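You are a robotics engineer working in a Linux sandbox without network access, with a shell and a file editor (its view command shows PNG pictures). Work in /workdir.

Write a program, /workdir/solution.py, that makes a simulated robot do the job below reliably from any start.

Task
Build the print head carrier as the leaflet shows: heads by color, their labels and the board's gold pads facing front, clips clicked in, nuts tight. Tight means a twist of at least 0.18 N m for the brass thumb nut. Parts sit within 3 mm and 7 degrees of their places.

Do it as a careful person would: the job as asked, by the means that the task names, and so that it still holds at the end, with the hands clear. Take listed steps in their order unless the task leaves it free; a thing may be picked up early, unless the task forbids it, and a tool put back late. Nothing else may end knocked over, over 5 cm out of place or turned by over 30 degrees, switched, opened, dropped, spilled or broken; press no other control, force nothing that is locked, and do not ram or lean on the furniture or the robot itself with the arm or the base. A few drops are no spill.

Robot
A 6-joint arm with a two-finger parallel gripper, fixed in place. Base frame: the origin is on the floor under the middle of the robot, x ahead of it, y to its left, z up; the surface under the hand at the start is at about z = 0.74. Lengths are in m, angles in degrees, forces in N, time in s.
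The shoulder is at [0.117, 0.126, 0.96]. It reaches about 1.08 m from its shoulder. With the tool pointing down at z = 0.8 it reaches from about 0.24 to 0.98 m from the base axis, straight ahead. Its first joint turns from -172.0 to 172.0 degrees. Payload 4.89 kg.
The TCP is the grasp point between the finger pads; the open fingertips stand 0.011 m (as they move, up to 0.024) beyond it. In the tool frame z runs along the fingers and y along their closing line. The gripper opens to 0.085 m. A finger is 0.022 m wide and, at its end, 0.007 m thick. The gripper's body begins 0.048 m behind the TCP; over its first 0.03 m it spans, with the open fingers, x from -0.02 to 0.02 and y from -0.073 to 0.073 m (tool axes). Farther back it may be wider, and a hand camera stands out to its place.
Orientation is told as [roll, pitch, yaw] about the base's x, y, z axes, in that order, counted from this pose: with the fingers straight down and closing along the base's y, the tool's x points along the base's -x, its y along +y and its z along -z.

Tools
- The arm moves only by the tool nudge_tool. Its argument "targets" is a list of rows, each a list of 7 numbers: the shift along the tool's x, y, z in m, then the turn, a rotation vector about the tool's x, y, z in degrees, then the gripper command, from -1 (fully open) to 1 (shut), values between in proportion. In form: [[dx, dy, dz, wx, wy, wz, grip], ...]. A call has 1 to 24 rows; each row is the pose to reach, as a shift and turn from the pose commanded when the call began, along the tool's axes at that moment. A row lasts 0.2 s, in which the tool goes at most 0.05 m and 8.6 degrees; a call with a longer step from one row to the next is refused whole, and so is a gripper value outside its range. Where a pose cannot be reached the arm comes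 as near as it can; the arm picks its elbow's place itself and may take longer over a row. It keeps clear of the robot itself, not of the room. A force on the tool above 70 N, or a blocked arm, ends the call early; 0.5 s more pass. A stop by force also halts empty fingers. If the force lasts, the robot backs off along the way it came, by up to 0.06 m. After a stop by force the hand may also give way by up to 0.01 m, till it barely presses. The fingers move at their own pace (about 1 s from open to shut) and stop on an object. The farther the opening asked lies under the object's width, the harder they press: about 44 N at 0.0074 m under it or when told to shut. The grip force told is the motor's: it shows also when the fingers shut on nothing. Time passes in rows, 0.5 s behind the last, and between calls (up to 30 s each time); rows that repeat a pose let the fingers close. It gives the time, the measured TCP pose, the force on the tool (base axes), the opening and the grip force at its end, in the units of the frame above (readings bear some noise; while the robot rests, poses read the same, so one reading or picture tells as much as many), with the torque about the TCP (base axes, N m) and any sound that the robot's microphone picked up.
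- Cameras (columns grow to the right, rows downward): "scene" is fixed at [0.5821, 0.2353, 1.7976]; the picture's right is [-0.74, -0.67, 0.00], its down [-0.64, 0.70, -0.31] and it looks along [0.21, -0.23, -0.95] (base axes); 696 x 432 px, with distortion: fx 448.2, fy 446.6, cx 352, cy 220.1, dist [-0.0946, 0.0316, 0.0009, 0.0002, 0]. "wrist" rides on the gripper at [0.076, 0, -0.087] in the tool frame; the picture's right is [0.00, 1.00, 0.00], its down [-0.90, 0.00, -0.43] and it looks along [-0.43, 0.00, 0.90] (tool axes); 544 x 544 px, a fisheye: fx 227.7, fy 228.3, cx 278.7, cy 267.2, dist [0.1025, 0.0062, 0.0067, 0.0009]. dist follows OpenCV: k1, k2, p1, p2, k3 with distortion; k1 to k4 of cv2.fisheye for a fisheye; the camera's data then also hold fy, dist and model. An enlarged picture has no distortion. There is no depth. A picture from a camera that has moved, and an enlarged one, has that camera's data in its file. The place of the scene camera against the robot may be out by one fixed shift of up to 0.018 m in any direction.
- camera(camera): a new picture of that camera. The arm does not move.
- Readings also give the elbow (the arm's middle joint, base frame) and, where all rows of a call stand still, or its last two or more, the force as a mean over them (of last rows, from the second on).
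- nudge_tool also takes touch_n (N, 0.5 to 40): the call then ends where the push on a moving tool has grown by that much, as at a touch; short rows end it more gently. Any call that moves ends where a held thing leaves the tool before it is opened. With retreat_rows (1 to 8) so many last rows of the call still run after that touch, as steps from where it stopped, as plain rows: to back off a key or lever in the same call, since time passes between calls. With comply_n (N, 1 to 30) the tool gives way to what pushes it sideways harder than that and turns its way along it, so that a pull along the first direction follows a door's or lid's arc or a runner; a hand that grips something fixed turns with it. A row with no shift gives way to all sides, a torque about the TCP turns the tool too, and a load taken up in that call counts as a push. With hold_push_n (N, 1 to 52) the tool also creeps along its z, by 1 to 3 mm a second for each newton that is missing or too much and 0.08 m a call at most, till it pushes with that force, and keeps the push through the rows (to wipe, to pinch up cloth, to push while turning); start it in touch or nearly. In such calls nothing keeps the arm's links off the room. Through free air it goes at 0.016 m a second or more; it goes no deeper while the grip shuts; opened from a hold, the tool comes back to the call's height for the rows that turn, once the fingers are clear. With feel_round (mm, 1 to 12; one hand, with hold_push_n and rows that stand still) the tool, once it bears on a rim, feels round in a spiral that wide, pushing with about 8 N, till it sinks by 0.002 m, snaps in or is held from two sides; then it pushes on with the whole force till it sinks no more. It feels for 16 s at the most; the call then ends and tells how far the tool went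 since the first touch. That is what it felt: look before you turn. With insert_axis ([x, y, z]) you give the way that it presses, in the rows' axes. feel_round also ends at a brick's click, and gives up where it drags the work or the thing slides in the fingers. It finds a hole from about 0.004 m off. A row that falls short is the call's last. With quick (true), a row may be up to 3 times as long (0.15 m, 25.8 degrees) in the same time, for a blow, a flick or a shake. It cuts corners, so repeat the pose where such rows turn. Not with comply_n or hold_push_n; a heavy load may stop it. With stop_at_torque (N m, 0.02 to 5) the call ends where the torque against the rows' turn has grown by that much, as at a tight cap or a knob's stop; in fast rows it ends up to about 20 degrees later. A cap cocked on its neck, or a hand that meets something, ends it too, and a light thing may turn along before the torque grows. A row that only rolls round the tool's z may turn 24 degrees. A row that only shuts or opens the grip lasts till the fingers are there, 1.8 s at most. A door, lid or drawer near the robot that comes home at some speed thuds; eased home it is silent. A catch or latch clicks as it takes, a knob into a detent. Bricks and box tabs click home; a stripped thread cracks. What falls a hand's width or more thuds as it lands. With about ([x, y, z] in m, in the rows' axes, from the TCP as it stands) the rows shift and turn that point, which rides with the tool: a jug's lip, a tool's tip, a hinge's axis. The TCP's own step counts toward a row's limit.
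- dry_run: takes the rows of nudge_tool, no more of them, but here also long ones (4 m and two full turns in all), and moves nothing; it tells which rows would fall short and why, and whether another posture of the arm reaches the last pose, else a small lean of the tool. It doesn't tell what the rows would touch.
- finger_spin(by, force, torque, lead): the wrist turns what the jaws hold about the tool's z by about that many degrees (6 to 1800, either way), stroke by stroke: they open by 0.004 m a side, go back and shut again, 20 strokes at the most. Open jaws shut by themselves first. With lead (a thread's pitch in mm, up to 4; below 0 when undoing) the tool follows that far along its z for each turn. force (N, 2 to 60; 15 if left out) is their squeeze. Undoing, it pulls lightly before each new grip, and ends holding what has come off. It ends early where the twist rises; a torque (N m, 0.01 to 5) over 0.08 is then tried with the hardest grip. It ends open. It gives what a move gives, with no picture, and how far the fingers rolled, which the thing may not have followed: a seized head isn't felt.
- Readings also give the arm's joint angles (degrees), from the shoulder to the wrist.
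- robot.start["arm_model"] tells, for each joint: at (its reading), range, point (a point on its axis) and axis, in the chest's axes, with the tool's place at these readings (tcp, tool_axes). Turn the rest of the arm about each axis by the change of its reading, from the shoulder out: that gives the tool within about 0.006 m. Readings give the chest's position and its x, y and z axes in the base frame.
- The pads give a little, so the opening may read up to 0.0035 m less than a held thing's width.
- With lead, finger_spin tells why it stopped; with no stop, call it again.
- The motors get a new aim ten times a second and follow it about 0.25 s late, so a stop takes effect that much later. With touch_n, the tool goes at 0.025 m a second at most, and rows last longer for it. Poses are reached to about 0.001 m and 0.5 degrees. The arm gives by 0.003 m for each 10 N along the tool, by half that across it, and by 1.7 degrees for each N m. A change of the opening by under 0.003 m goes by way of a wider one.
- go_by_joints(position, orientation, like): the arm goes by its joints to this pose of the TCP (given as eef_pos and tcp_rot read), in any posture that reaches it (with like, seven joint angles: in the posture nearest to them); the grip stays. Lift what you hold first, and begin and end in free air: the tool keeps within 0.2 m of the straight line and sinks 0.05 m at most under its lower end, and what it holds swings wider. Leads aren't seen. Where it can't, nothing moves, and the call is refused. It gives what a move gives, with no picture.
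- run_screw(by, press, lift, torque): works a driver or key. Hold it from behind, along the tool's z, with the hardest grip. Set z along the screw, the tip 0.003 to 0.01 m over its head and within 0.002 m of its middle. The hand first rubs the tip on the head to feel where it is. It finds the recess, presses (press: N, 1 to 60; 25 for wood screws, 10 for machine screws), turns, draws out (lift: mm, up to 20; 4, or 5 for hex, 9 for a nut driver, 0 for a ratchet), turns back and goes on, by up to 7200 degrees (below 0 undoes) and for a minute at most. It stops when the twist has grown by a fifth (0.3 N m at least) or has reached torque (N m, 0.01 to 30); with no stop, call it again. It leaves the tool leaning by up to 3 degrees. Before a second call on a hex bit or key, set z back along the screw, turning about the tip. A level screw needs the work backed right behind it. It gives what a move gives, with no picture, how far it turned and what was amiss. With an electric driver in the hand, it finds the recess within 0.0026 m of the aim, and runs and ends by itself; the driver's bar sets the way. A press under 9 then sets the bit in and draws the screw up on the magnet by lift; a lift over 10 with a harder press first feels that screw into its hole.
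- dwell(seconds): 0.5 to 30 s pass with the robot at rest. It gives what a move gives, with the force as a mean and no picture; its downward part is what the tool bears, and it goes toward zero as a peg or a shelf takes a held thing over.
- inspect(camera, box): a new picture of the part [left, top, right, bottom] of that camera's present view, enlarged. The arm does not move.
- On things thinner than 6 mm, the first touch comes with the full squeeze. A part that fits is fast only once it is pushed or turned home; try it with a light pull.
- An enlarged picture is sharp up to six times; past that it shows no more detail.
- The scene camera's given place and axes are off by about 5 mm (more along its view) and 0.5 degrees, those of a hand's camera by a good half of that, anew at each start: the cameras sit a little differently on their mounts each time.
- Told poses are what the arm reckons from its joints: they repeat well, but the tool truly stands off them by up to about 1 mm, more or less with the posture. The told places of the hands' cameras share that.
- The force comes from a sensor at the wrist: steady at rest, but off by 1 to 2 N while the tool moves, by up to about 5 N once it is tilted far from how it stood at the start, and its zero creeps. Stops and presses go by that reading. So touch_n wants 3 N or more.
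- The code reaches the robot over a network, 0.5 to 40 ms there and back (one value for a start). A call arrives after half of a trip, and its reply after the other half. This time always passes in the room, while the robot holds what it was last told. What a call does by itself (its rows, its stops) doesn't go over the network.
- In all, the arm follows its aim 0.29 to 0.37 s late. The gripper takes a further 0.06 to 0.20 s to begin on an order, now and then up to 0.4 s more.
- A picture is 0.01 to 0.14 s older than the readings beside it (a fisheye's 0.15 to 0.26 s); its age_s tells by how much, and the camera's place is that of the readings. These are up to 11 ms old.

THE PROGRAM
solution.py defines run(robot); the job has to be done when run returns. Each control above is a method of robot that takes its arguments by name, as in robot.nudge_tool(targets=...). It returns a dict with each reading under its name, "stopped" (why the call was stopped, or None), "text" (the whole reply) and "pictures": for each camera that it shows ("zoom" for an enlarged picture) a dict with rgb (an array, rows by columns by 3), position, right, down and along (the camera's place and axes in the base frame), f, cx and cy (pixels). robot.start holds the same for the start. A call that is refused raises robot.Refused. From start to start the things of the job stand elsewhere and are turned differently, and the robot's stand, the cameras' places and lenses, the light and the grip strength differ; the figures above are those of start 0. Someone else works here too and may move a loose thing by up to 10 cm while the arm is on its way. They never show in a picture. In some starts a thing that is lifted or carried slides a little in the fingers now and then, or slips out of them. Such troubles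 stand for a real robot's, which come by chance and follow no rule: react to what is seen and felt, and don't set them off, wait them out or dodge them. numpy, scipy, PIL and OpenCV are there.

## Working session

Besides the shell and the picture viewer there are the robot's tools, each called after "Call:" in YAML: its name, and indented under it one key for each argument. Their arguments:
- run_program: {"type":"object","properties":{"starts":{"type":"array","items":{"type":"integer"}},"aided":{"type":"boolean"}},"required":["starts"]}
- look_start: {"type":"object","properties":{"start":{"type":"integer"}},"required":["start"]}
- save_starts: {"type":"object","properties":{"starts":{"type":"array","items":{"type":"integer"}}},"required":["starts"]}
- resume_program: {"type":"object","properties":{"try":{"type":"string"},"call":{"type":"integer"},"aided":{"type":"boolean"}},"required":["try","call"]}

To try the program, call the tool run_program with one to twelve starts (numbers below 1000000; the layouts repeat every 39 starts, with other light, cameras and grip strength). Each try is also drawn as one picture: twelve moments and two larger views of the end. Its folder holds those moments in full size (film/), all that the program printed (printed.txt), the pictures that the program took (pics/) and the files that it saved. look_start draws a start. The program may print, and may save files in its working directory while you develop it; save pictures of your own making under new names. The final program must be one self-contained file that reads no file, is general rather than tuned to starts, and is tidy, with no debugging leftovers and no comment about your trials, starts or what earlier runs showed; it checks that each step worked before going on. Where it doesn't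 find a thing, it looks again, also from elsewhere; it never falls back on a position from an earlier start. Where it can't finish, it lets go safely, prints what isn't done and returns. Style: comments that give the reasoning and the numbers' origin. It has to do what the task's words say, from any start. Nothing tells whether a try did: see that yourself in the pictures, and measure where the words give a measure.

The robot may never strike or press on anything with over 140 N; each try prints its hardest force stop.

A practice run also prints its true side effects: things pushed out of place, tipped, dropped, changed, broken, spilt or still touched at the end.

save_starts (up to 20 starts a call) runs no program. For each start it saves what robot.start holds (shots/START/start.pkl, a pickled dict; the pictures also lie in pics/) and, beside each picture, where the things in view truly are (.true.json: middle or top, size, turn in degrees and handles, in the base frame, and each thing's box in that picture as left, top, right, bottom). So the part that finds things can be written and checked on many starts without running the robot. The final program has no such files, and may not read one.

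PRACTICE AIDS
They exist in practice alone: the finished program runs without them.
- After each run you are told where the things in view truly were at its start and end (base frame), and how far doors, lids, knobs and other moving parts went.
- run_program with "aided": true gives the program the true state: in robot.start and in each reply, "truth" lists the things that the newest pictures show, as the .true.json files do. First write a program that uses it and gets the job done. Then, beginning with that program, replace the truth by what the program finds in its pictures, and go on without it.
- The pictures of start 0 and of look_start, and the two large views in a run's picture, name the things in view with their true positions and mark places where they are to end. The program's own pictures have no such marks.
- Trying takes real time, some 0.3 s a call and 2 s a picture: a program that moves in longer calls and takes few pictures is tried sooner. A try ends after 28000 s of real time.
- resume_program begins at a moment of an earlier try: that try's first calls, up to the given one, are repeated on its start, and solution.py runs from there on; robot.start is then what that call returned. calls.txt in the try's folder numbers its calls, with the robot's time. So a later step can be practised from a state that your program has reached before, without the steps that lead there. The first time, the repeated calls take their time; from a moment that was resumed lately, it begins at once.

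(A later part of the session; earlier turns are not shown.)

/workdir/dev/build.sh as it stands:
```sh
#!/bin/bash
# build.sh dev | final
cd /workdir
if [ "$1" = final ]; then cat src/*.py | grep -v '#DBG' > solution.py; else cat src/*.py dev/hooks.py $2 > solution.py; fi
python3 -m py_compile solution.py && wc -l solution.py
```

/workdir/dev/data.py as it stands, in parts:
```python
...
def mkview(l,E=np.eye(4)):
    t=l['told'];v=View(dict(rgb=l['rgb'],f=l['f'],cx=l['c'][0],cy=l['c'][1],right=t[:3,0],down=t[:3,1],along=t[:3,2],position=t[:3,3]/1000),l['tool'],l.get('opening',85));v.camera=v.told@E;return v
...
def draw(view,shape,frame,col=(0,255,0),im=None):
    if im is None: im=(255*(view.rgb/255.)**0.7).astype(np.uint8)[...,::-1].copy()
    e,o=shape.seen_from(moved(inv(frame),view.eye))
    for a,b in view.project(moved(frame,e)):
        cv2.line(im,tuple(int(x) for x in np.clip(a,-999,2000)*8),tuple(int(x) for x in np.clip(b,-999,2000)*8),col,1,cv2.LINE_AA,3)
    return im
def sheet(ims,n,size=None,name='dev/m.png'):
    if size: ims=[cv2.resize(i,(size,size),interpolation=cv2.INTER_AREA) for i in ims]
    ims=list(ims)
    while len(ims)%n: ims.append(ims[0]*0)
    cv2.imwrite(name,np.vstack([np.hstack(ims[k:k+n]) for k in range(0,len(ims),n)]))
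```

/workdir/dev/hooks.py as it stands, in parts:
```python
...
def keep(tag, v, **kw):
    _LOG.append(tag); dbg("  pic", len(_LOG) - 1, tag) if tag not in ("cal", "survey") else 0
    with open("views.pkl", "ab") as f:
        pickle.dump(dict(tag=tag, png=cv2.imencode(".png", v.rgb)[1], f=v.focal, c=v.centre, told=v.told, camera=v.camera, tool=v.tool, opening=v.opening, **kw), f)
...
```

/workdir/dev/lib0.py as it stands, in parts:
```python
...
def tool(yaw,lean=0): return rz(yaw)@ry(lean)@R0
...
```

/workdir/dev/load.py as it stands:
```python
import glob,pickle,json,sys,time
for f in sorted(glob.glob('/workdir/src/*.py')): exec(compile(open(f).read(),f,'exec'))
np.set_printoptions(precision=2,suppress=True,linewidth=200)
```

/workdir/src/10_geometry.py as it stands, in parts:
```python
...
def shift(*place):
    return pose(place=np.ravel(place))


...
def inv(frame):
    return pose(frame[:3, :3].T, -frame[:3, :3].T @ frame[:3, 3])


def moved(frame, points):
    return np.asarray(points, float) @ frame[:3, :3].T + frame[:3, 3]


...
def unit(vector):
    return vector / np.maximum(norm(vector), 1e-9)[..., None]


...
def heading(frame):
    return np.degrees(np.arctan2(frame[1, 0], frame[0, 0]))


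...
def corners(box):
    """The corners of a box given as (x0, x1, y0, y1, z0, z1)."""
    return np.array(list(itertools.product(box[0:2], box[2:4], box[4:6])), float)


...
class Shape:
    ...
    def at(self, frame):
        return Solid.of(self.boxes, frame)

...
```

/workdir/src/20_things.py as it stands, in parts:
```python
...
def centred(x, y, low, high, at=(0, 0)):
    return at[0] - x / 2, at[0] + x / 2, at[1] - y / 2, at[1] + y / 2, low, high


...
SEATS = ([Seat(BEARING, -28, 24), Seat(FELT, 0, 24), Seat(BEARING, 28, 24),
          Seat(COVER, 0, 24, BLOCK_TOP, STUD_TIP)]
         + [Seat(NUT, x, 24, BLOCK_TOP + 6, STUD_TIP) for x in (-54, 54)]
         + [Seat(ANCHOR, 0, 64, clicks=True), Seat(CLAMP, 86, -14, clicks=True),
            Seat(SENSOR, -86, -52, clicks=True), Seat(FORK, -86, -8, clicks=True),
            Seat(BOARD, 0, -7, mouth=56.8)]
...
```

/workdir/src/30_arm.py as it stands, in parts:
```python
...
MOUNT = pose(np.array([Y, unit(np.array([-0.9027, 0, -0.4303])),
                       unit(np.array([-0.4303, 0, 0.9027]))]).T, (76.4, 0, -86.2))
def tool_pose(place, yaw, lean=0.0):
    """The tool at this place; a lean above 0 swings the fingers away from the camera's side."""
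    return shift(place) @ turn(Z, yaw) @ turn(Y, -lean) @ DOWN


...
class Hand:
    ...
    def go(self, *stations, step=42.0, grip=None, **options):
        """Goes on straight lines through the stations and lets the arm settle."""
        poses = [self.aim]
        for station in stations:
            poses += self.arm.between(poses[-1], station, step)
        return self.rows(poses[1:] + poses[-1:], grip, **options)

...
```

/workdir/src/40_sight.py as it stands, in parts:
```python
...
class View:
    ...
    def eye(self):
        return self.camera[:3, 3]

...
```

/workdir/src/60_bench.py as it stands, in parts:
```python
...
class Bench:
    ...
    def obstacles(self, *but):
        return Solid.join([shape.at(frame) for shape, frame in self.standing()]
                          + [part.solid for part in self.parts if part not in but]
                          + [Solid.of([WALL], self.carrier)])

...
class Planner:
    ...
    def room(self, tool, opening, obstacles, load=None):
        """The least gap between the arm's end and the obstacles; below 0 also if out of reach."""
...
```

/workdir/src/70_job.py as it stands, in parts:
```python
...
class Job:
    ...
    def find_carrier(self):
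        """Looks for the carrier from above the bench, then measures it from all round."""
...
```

```bash
cd /workdir && n=$(grep -n "===== belt anchor" runs/010_start5/dbg.txt | cut -d: -f1); grep -n "===== brass" runs/010_start5/dbg.txt; sed -n "$((n-14)),\$p" runs/010_start5/dbg.txt | grep -v "pic \|over \|lifted\|hover" | sed -e "s/'joints allow a turn about the tool's z of[^}]*//; s/\"joints allow a turn about the tool's z of\": \[[^]]*\]//; s/'mean force': \[[^]]*\]//" | cut -c1-260
```

```text
64: 212 ===== brass thumb nut 232.30
122: 378 ===== brass thumb nut 435.00
tcp_rot: [0.8, 0.6, -65.0]
contact_force: [-0.2, 0.0, 0.3]
mean force: [-0.17, -0.11, 0.26]
torque: [0.02, -0.05, 0.0]
opening: 0.0392
grasp_force: 0.0
joint angles: [-15.2, 35.6, 0.0, 92.0, 127.8, 89.1, 49.9]
elbow: [0.301, -0.058, 1.3049]
chest position: [0.0003, -0.0001, 0.96]
chest axes: [[1.0, 0.0, 0.0], [0.0, 1.0, 0.0], [0.0, 0.0, 1.0]]
fingers rolled: 282.0
strokes: 4
stopped: the twist at the wrist rose to the torque asked for
 539 spun off [-0.37 -1.21 2.77] F [-0.2 0. 0.3] [0.02 -0.05 0.00] 39.20 the twist at the wrist rose to the torque asked for {, 'fingers rolled': 282.0, 'strokes': 4}
 543 ===== belt anchor 637.80
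 546 examine belt anchor [[0.93 [-0.87 -1.33 -0.5 -0.58 0. ]]]
 546 direct 0.00 26.00
 553 gripped 12.00 0.00 31.20 [ 0.1 -0.4 0.2] [0.06 0.00 0.03] [-0.41 -0.13 0.03 -0.1 0.1 -0.08]
 558 examine belt anchor [[0.73 [-1.42 -0.51 -0.5 -0.72 0. ]]]
 558 direct 0.00 26.00
 565 gripped 12.00 12.00 39.20 [-0.2 -0.2 0.5] [0.04 -0.05 0.02] [-0.3 0.63 -0.17 0.1 -0.1 0.08]
 574 in hand [-0.16 0.42 -0.53 0.06 1.14 -0.14] 0.91 broad [ 1.41 0.44 -2.61 -0.02 2.75 -0.18] 0.94 carrier [ 0.38 0.48 -0.13] 0.75 told-aim [-0.71 -0.15 0.17 -0.05 0. -0.04]
 577 entered off [-0.49 0.21 4.07] F [ 0. -0.5 0.7] [0.04 -0.05 0.04] 12.00 None {}
 580 touch off [-0.77 0.01 0.07] F [-0.1 -1. 0.9] [0.17 -0.03 0.02] 12.00 stopped in row 6: the force on the tool changed by as much as was asked; the commanded pose now lies on the row's line, as far along as the tool got {, 'heard': 'snap', 'stopped in row 6
 581 push 10 off [-0.77 -0.09 0.07] F [-3.3 -3.2 9.1] [0.17 0.05 0.04] 12.00 None {, }
 582 push 20 off [-0.83 -0.09 0.07] F [-6.1 -2.7 19.5] [0.15 0.17 0.02] 12.00 None {, }
 584 push 30 off [-0.87 -0.15 -0.03] F [-8.1 -0.8 29.2] [0.28 0.27 -0.01] 12.00 None {, }
 587 ===== cable clamp 695.40
 590 examine cable clamp [[0.95 [ -1.48 -1.35 0. 179.1 0. ]]]
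 590 direct 0.00 44.00
 599 gripped 30.00 30.10 39.00 [-0.3 -0.2 0.6] [0.05 -0.03 0.02] [ 0.14 -0.32 -0.22 -0.1 0.2 0.11]
 610 in hand [-1.89 0.2 -0.15 -0.06 -1.3 0.1 ] 0.91 broad [-1.8 0.2 -0.23 -0.07 -1.64 0.11] 0.91 carrier [ 0.56 0.35 -0.28] 1.00 told-aim [-0.53 -0.27 0.16 0.04 -0.21 0.04]
 614 entered off [0.19 0.41 4.64] F [ 0.3 -1.3 0.1] [0.08 0.08 0.03] 30.10 None {}
 617 touch off [ 0.64 -0.08 -0.34] F [ 0.1 -0.6 1.4] [-0.05 -0.07 0.00] 30.10 stopped in row 8: the force on the tool changed by as much as was asked; the commanded pose now lies on the row's line, as far along as the tool got {, 'heard': 'snap', 'stopped in r
 618 push 10 off [ 0.59 -0.08 -0.34] F [-2.3 0.3 10.2] [-0.01 0.04 0.01] 30.10 None {, }
 620 push 20 off [ 0.59 -0.08 -0.34] F [-4.7 1.1 18.9] [0.00 0.12 0.01] 30.10 None {, }
 622 push 30 off [ 0.59 -0.08 -0.34] F [-7.6 2.3 30.3] [0.02 0.19 0.00] 30.10 None {, }
 625 ===== line sensor 738.40
 629 examine line sensor [[0.87 [-1.36 -1.55 -0.25 89.22 0. ]]]
 629 direct 0.00 28.00
 637 gripped 14.00 14.10 38.70 [ 0. -0.5 0.7] [0.11 -0.03 0.02] [-0.01 -0.22 -0.7 -0.1 -0.3 -0.18]
 648 in hand [-1.34 0.03 -0.01 -0.01 0.24 0.01] 1.00 broad [-3.17 -0.08 2.21 0.01 2.87 0.01] 1.00 carrier [-0.3 0.1 -0.03] 0.62 told-aim [-0.24 -0.09 0.25 -0.02 -0.09 -0.16]
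 650 entered off [ 0.02 -0.04 4.79] F [-0.1 -0.3 0.1] [0.06 -0.01 0.02] 14.10 None {}
 653 touch off [ 0.09 0.1 -0.41] F [0.2 0. 0.9] [-0.01 -0.05 0.01] 14.10 stopped in row 6: the force on the tool changed by as much as was asked; the commanded pose now lies on the row's line, as far along as the tool got {, 'heard': 'snap', 'stopped in row 6'
 655 push 10 off [ 0.09 0.1 -0.41] F [-2.7 0.2 10.2] [-0.02 0.04 0.01] 14.10 None {, }
 656 push 20 off [ 0.09 0.1 -0.41] F [-5.7 0.3 21.9] [-0.02 0.16 0.02] 14.10 None {, }
 658 push 30 off [ 0.15 0.1 -0.41] F [-8.5 0. 30.9] [0.01 0.24 0.05] 14.10 None {, }
 662 ===== encoder fork 782.70
 665 examine encoder fork [[0.92 [ -1.31 -0.63 0.5 179.65 0. ]]]
 665 direct 0.00 36.00
 673 gripped 22.00 22.10 38.60 [-0.2 -0.1 0.7] [0.05 -0.03 0.02] [-0.39 -0.15 0.43 0.1 0.2 -0.05]
 685 in hand [-1.98 0.07 -0.16 -0. 1.2 0.04] 1.00 broad [-2.14 0.06 0.05 0. 1.45 0.04] 1.00 carrier [-0.32 0.04 -0.04] 0.00 told-aim [-0.79 -0.47 0.33 0.01 -0.22 -0.1 ]
 689 entered off [0.44 0.25 5.47] F [ 0. -1.6 2.6] [0.02 0.04 0.04] 22.10 None {}
 692 touch off [ 0.77 -0.35 -1.33] F [ 1. -1.1 1. ] [0.09 0.15 0.00] 22.10 stopped in row 8: the force on the tool changed by as much as was asked; the commanded pose now lies on the row's line, as far along as the tool got {, 'heard': 'snap', 'stopped in row 
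 694 push 10 off [ 0.83 -0.35 -1.32] F [-1.7 -1.2 9.7] [0.14 0.20 0.02] 22.10 None {, }
 696 push 20 off [ 0.83 -0.35 -1.32] F [-4.6 -1.3 21.2] [0.15 0.32 0.02] 22.10 None {, }
 698 push 30 off [ 0.83 -0.29 -1.32] F [-7.4 -1.3 29.8] [0.15 0.33 -0.01] 22.10 None {, }
 702 ===== contact board 826.10
 705 examine contact board [[0.87 [ -1.04 -1.49 0. 179.87 0. ]]]
 706 marks [-34.77 52.11]
 706 direct 2.00 16.00
 713 gripped 2.00 2.40 33.20 [ 0.2 -0.2 0.4] [0.03 -0.02 0.02] [ 0.11 0.27 0.23 0.02 -0.1 -0.13]
 723 in hand [ 0.48 0.1 0.03 0.05 -0.06 0.23] 0.95 broad [ 1.55 0.06 1.02 -0.02 -6.04 0.12] 1.00 carrier [ 0.31 -0.03 -0.16] 0.79 told-aim [-0.37 -0.02 0. 0.01 0. 0.05]
 726 entered off [-0.17 -0.68 27.64] F [-0.2 -0.1 0.2] [0.01 -0.06 0.02] 2.40 None {}
 730 touch off [ 0.13 -0.29 -0.78] F [-1.4 0.1 7.7] [-0.03 -0.03 0.00] 2.40 None {}
 731 push 10 off [ 0.13 -0.19 -0.78] F [-2.4 0.6 10. ] [-0.06 -0.01 -0.01] 2.40 None {, }
 734 ===== black print head 863.90
 739 examine black print head [[0.71 [ -1.48 -1.02 0. -179.67 0. ]]]
 739 marks [-41.48 -14.46]
 739 direct 0.00 58.00
 745 gripped 44.00 44.00 37.90 [ 0. -0.8 0.6] [0.12 -0.03 0.02] [ 0.12 -0.02 -0.33 -0. 0.2 0.13]
 754 in hand [-0.35 -0.05 0.73 -0. 0.43 0.05] 0.89 broad [-0.95 0.09 1.43 -0.03 5.47 0.04] 0.78 carrier [-0.15 0.14 0.06] 0.86 told-aim [-0.48 -0.24 0.01 0.09 -0.21 -0.12]
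 757 entered off [ 0.77 0.41 30.44] F [ 0. -1.9 0.5] [0.03 -0.05 0.03] 44.00 None {}
 758 touch off [ 0.72 0.71 28.84] F [ 0.1 -3.6 1.2] [-0.04 -0.05 0.03] 44.00 stopped in row 4: the force on the tool changed by as much as was asked; the commanded pose now lies on the row's line, as far along as the tool got {, 'stopped in row 4': "the force 
 759 push 10 off [ 0.75 0.93 28.74] F [-2.1 -3.9 9.6] [-0.13 -0.02 0.03] 44.00 None {, }
 763 ===== cyan print head 897.50
 766 examine cyan print head [[0.93 [ -1.22 -0.4 0. 179.71 0. ]]]
 766 marks [-72.88 69.71]
 766 direct 0.00 58.00
 773 gripped 44.00 44.00 38.50 [ 0.3 -0.4 0.3] [0.06 0.01 0.01] [ 0.47 -0.09 -0.03 0.3 -0. -0.29]
 782 in hand [-0.92 0.2 -0.02 -0.19 1.77 0.18] 0.66 broad [-0.99 0.19 0.3 -0.13 2.69 0.16] 0.67 carrier [ 0.27 -0.11 0.11] 0.52 told-aim [-0.84 -0.12 -0.1 -0.09 -0.11 -0.16]
 785 entered off [-0.56 -0.37 30.18] F [0.4 2.5 0.5] [0.18 -0.06 0.03] 44.00 None {}
 789 touch off [0.01 0.16 0.48] F [-1.4 0.4 10.1] [0.22 0.10 0.10] 44.00 None {, 'heard': 'snap'}
 791 push 10 off [-0.11 0.16 0.08] F [-1.2 0.3 9.3] [0.23 0.07 0.08] 44.00 None {, }
 794 ===== magenta print head 934.10
 797 examine magenta print head [[0.96 [ -1.73 -0.36 0. 179.69 0. ]]]
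 797 marks [-34.46 -18.77]
 797 direct 0.00 58.00
 804 gripped 44.00 44.00 37.90 [-0.4 -0.2 0.4] [0.05 -0.07 0.03] [-0.43 0.47 -0.33 -0.2 0. -0.01]
 812 in hand [ 0.28 0.18 0.7 -0.06 2.01 0.02] 0.65 broad [ 0.01 0.16 1.04 -0.07 2.36 0.02] 0.65 carrier [ 0.26 -0.33 0.09] 0.79 told-aim [-0.63 0.03 -0.09 0.12 -0.05 -0.05]
 815 entered off [ 0.6 -0.04 32.33] F [-1.2 0.4 6.7] [0.05 0.04 0.00] 44.00 None {}
 816 touch off [ 0.6 0.16 32.33] F [ 0.5 -0.3 1. ] [0.03 -0.04 0.03] 44.00 stopped in row 3: the force on the tool changed by as much as was asked; the commanded pose now lies on the row's line, as far along as the tool got {, 'stopped in row 3': "the force on
 818 push 10 off [ 0.63 0.26 32.23] F [-1.5 0.7 9.5] [-0.02 0.04 0.00] 44.00 None {, }
 821 ===== yellow print head 967.00
 824 examine yellow print head [[0.94 [ -1.54 -1.03 0. 179.83 0. ]]]
 824 marks [-41.62 -6.05]
 824 direct 0.00 58.00
 830 gripped 44.00 44.00 37.30 [ 0.1 -0.4 0.3] [0.06 0.00 0.03] [-0.18 -0.63 -0.13 0.1 -0.2 -0.07]
 838 in hand [ 0.47 0.28 0.57 -0.13 1.99 0.05] 0.50 broad [ 0.39 0.25 0.72 -0.1 2.45 0.07] 0.50 carrier [-0.02 0.1 -0.12] 0.80 told-aim [-0.84 0.2 -0.25 -0.01 0.01 -0.08]
 841 entered off [-0.53 0.4 30.22] F [0.7 1.6 1.2] [0.21 -0.14 0.06] 44.00 None {}
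 844 touch off [0.08 0.92 1.13] F [ 1. 0.2 11.2] [0.31 -0.10 0.16] 44.00 None {}
 846 push 10 off [0.08 0.92 0.73] F [ 1.2 -0.4 9.2] [0.40 -0.16 0.16] 44.00 None {, }
 848 ===== latch bar 1003.60
 851 examine latch bar [[0.95 [ -0.46 -0.87 0.5 -179.82 0. ]]]
 851 direct 0.00 32.00
 859 gripped 18.00 17.90 38.10 [-0.1 -0.5 0.6] [0.10 -0.02 0.03] [0.11 0.09 0.44 0.1 0.2 0.08]
 869 in hand [-0.6 0.03 0.25 -0.01 -1.47 0.13] 0.86 broad [-2. 0.21 -0.5 0.04 -1.27 0.34] 0.98 carrier [-0.07 -0.4 0.24] 0.62 told-aim [-0.88 -0.13 0.12 0.01 -0.06 -0.02]
 872 touch off [ 0.73 0.66 21.43] F [-1.4 -1.8 4.6] [0.13 -0.06 0.01] 17.90 stopped in row 6: the force on the tool changed by as much as was asked; the commanded pose now lies on the row's line, as far along as the tool got {, 'stopped in row 6': "the force o
 874 push 10 off [ 0.73 0.8 20.93] F [-2. -2.1 8. ] [0.24 -0.09 0.05] 17.90 None {, }
 876 push 20 off [ 0.73 0.8 20.63] F [-3.8 -4.2 18.7] [0.33 -0.14 0.01] 17.90 None {, }
 878 push 30 off [ 1.03 0.84 20.34] F [-6.7 -3.9 29.4] [0.32 -0.21 0.03] 17.90 None {, }
```

```bash
cd /workdir && cat > dev/hv.py <<'EOF'
exec(open('dev/data.py').read())
def dbg(*a): pass
def views(run):
    out=[]
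    with open(f'runs/{run}/views.pkl','rb') as f:
        while True:
            try: l=pickle.load(f)
            except EOFError: break
            l['rgb']=cv2.imdecode(l['png'],1); out.append(l)
    return out
def mv(l):
    v=mkview(l); v.camera=l['camera']; return v
EOF
cat > dev/t5.py <<'EOF'
exec(open('dev/hv.py').read())
L=views('010_start5'); H=[l for l in L if l['tag']=='hand']
ims=[]
for l in H:
    n=l['n']; k=SEATS[n].kind
    if 'head' in k.name:
        v=mv(l); tool=v.camera@inv(l['mount'])
        print(k.name,v.rgb.shape,v.focal)
        im=draw(v,k.shape,tool@l['held'])
        ims.append(cv2.resize(im,(700,700)))
sheet(ims,2)
EOF
python3 dev/t5.py
```

```text
black print head (544, 544, 3) 841.6
cyan print head (544, 544, 3) 848.3
magenta print head (544, 544, 3) 848.3
yellow print head (544, 544, 3) 848.3
```

View /workdir/dev/m.png

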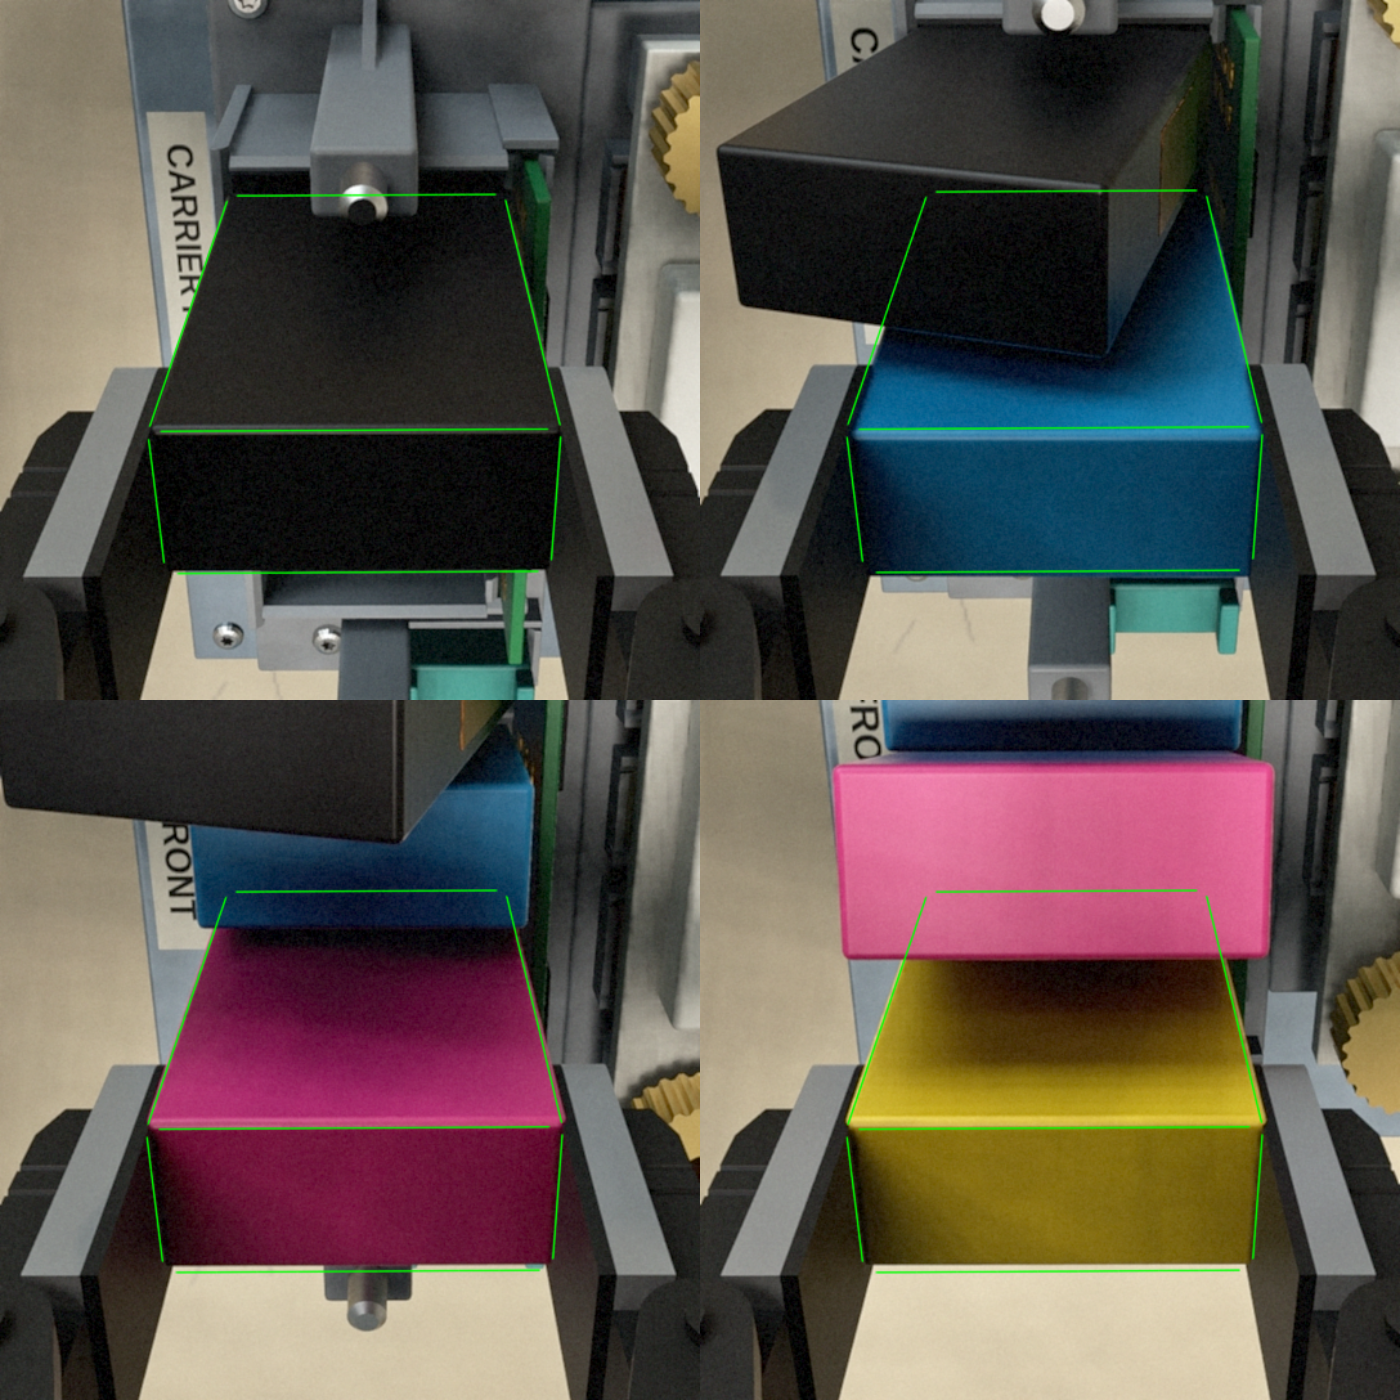

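```bash
cd /workdir && cat > dev/t5.py <<'EOF'
exec(open('dev/hv.py').read())
L=views('010_start5'); H=[l for l in L if l['tag']=='hand']
ims=[]
for l in H:
    n=l['n']; k=SEATS[n].kind
    if n in (7,8,9,10):
        v=mv(l); tool=v.camera@inv(l['mount'])
        print(k.name,v.rgb.shape,v.focal)
        im=(255*(v.rgb/255.)**0.55).astype(np.uint8)[...,::-1].copy()
        ims.append(cv2.resize(im,(700,700),interpolation=cv2.INTER_CUBIC))
sheet(ims,2)
EOF
python3 dev/t5.py; ls runs
```

```text
cable clamp (544, 544, 3) 1176.8
line sensor (544, 544, 3) 1249.2
encoder fork (544, 544, 3) 1170.4
contact board (544, 544, 3) 561.4
002_start1
003_start1
004_start1
005_start5
006_start1
007_start1
008_start0
008_start15
008_start8
008_start9
009_start1
009_start10
009_start11
009_start12
009_start13
009_start14
009_start2
009_start3
009_start4
009_start5
009_start6
009_start7
010_start5
010_start7
```

View /workdir/dev/m.png

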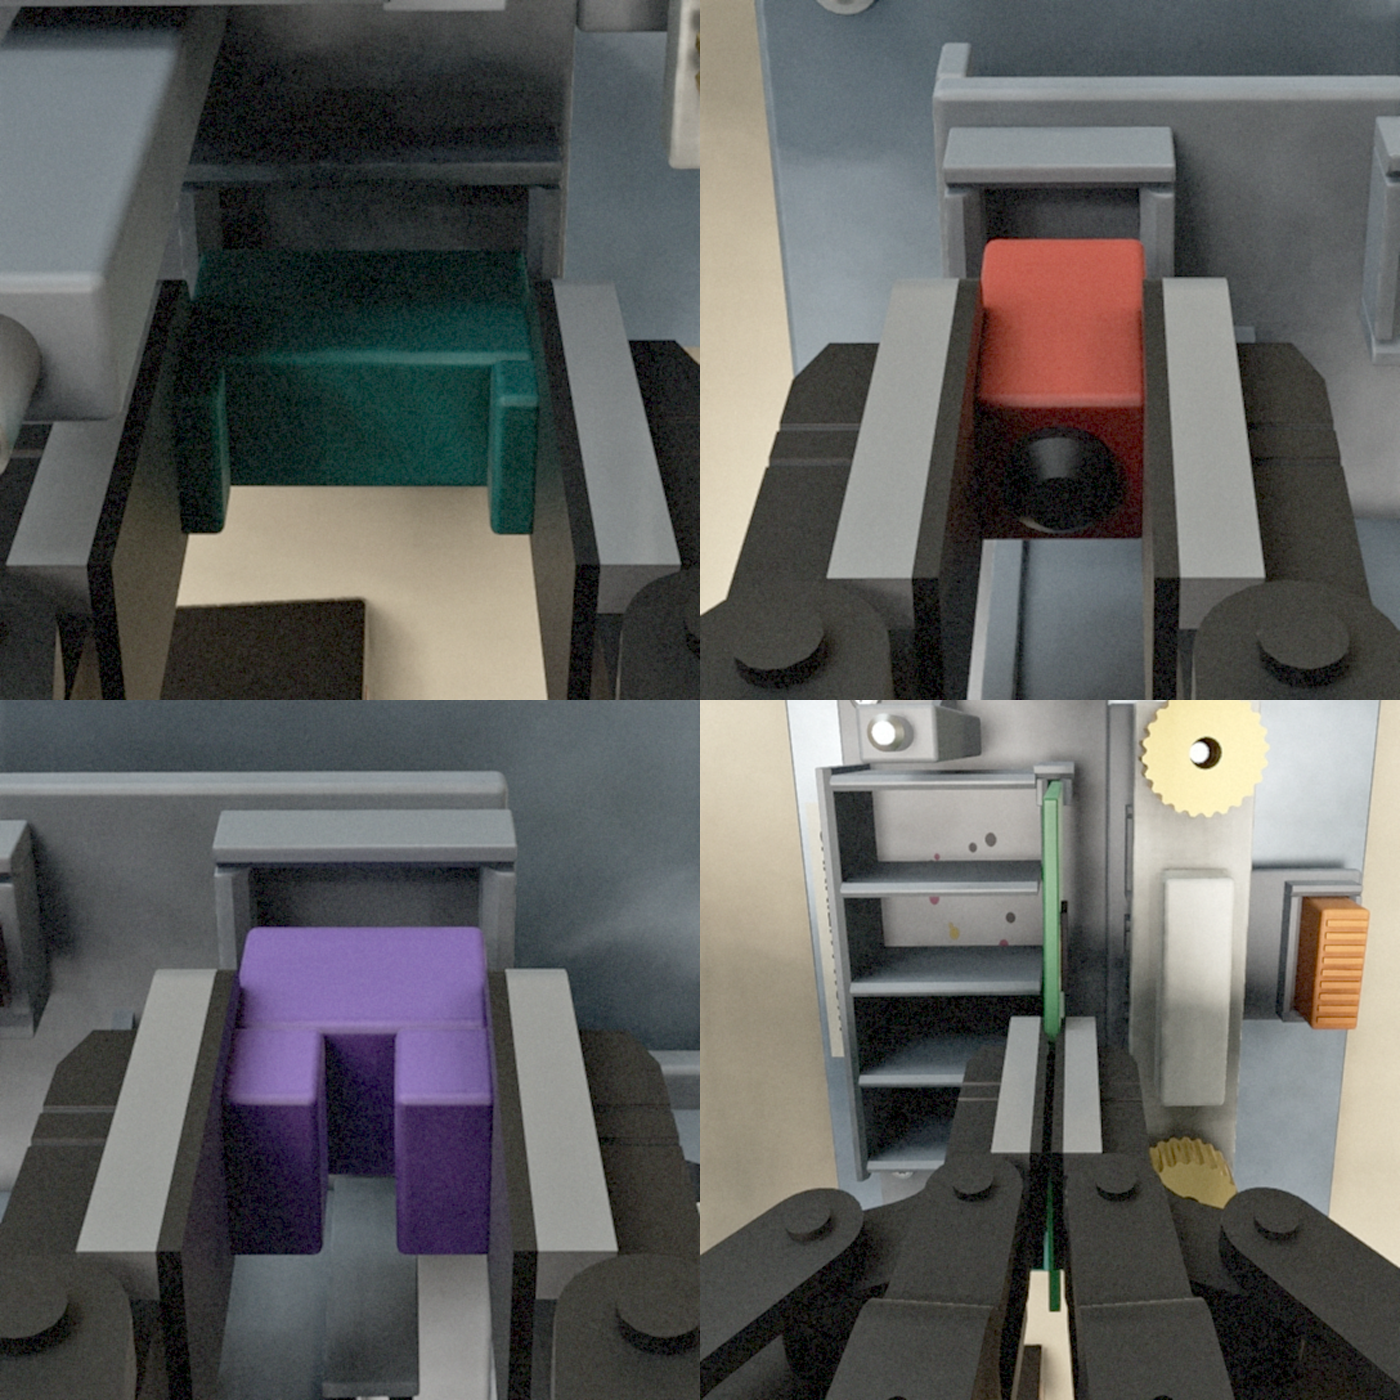

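```bash
cd /workdir && cat > dev/e7.py <<'EOF'
def run(robot):
    job = Job(robot)
    job.find_carrier()
    C = job.bench.carrier
    for tgt, yaw, lean, d in (((-44,-12,50), 0, 15, 150), ((-44,-12,50), 45, 20, 150), ((-44,-12,50), 90, 20, 150), ((-44,-12,50), -90, 20, 160), ((-44,-12,50), -45, 20, 150),((-44,-12,50), 150, 10, 160),
                              ((-36,-50,50), 0, 10, 150), ((-36,-50,50), 150, 10, 150), ((44,-12,50), 45, 20, 150), ((0,-12,45), 0, 25, 150)):
        axes = tool_pose((0,0,0), heading(C)+90+yaw, -lean)
        sight = (axes @ MOUNT)[:3,:3] @ unit(np.array([0,-0.1,1]))
        p = moved(C, tgt)
        tool = shift(p - sight*d - (axes @ MOUNT)[:3,3]) @ axes
        while job.plan.room(tool, 85, job.bench.obstacles()) < 8 and d < 300:
            d += 10; tool = shift(p - sight*d - (axes @ MOUNT)[:3,3]) @ axes
        if d >= 300: dbg("skip", yaw); continue
        job.hand.go(shift(0,0,60) @ job.hand.aim, shift(0,0,60) @ tool, tool)
        v = job.eye.at(p + corners(centred(30,30,-10,10)), 0)
        keep("bay", v, carrier=C)
        dbg(d)
EOF
dev/build.sh dev dev/e7.py
```

```text
1430 solution.py
```

Call:
run_program:
  starts: [5]
  aided: true

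```text
start 5: the program ran to its end; ended at 73 s after 39 calls; force stops 0; side effects: none; picture: runs/011_start5/film.png
truly, at the start (base frame, m): rod bearing middle [0.552, 0.303, 0.75], turned 7.0 degrees; rod bearing middle [0.469, 0.181, 0.75], turned 2.0 degrees; oil felt middle [0.476, 0.073, 0.75], turned 114.0 degrees; bearing cover middle [0.537, -0.027, 0.749], turned -94.0 degrees; contact board middle [0.821, 0.288, 0.769], turned -54.0 degrees; brass thumb nut middle [0.564, 0.401, 0.748], turned 20.0 degrees; brass thumb nut middle [0.793, 0.407, 0.748], turned -12.0 degrees; encoder fork middle [0.845, -0.104, 0.753], turned -154.0 degrees; line sensor middle [0.745, 0.175, 0.754], turned -47.0 degrees; cable clamp middle [0.784, -0.147, 0.752], turned -160.0 degrees; belt anchor middle [0.818, -0.368, 0.751], turned 14.0 degrees; black print head middle [0.671, -0.155, 0.772], turned -87.0 degrees; cyan print head middle [0.636, -0.205, 0.772], turned -49.0 degrees; magenta print head middle [0.517, -0.213, 0.772], turned -80.0 degrees; yellow print head middle [0.661, -0.279, 0.772], turned -100.0 degrees; latch bar middle [0.593, -0.372, 0.747], turned -130.0 degrees
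truly, at the end (base frame, m): rod bearing middle [0.552, 0.303, 0.75], turned 7.0 degrees; rod bearing middle [0.469, 0.181, 0.75], turned 2.0 degrees; oil felt middle [0.476, 0.073, 0.75], turned 114.0 degrees; bearing cover middle [0.537, -0.027, 0.749], turned -94.0 degrees; contact board middle [0.821, 0.288, 0.769], turned -54.0 degrees; brass thumb nut middle [0.564, 0.401, 0.748], turned 20.0 degrees; brass thumb nut middle [0.793, 0.407, 0.748], turned -12.0 degrees; encoder fork middle [0.845, -0.104, 0.753], turned -154.0 degrees; line sensor middle [0.745, 0.175, 0.754], turned -47.0 degrees; cable clamp middle [0.784, -0.147, 0.752], turned -160.0 degrees; belt anchor middle [0.818, -0.368, 0.751], turned 14.0 degrees; black print head middle [0.671, -0.155, 0.772], turned -87.0 degrees; cyan print head middle [0.636, -0.205, 0.772], turned -49.0 degrees; magenta print head middle [0.517, -0.213, 0.772], turned -80.0 degrees; yellow print head middle [0.661, -0.279, 0.772], turned -100.0 degrees; latch bar middle [0.593, -0.372, 0.747], turned -130.0 degrees
```

```bash
cd /workdir && grep -v pic runs/011_start5/dbg.txt | cut -c1-250; cat > dev/t5.py <<'EOF'
exec(open('dev/hv.py').read())
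L=views('011_start5'); H=[l for l in L if l['tag']=='bay']
ims=[]
for l in H[:9]:
        v=mv(l)
        im=(255*(v.rgb/255.)**0.55).astype(np.uint8)[...,::-1].copy()
        ims.append(cv2.resize(im,(544,544),interpolation=cv2.INTER_CUBIC))
sheet(ims,3)
EOF
python3 dev/t5.py
```

```text
  23 calibrate [-4.9 0.44 -0.26 4.24 0.6 -2.49 -0.24 0.14 0.34] 0.79 [[-0.05 -0.03 -0.39 0.78 0.32 -0.62]
 [ 0.52 0.14 -0.08 0.73 -2.03 0.73]
 [ 0.07 0.43 -0.03 0.4 -0.34 -0.54]]
  23 carrier [707.9 14.07] -90.30
  28 150
  31 150
  34 150
  40 160
  43 150
  48 160
  53 150
  57 150
  61 150
  64 150
```

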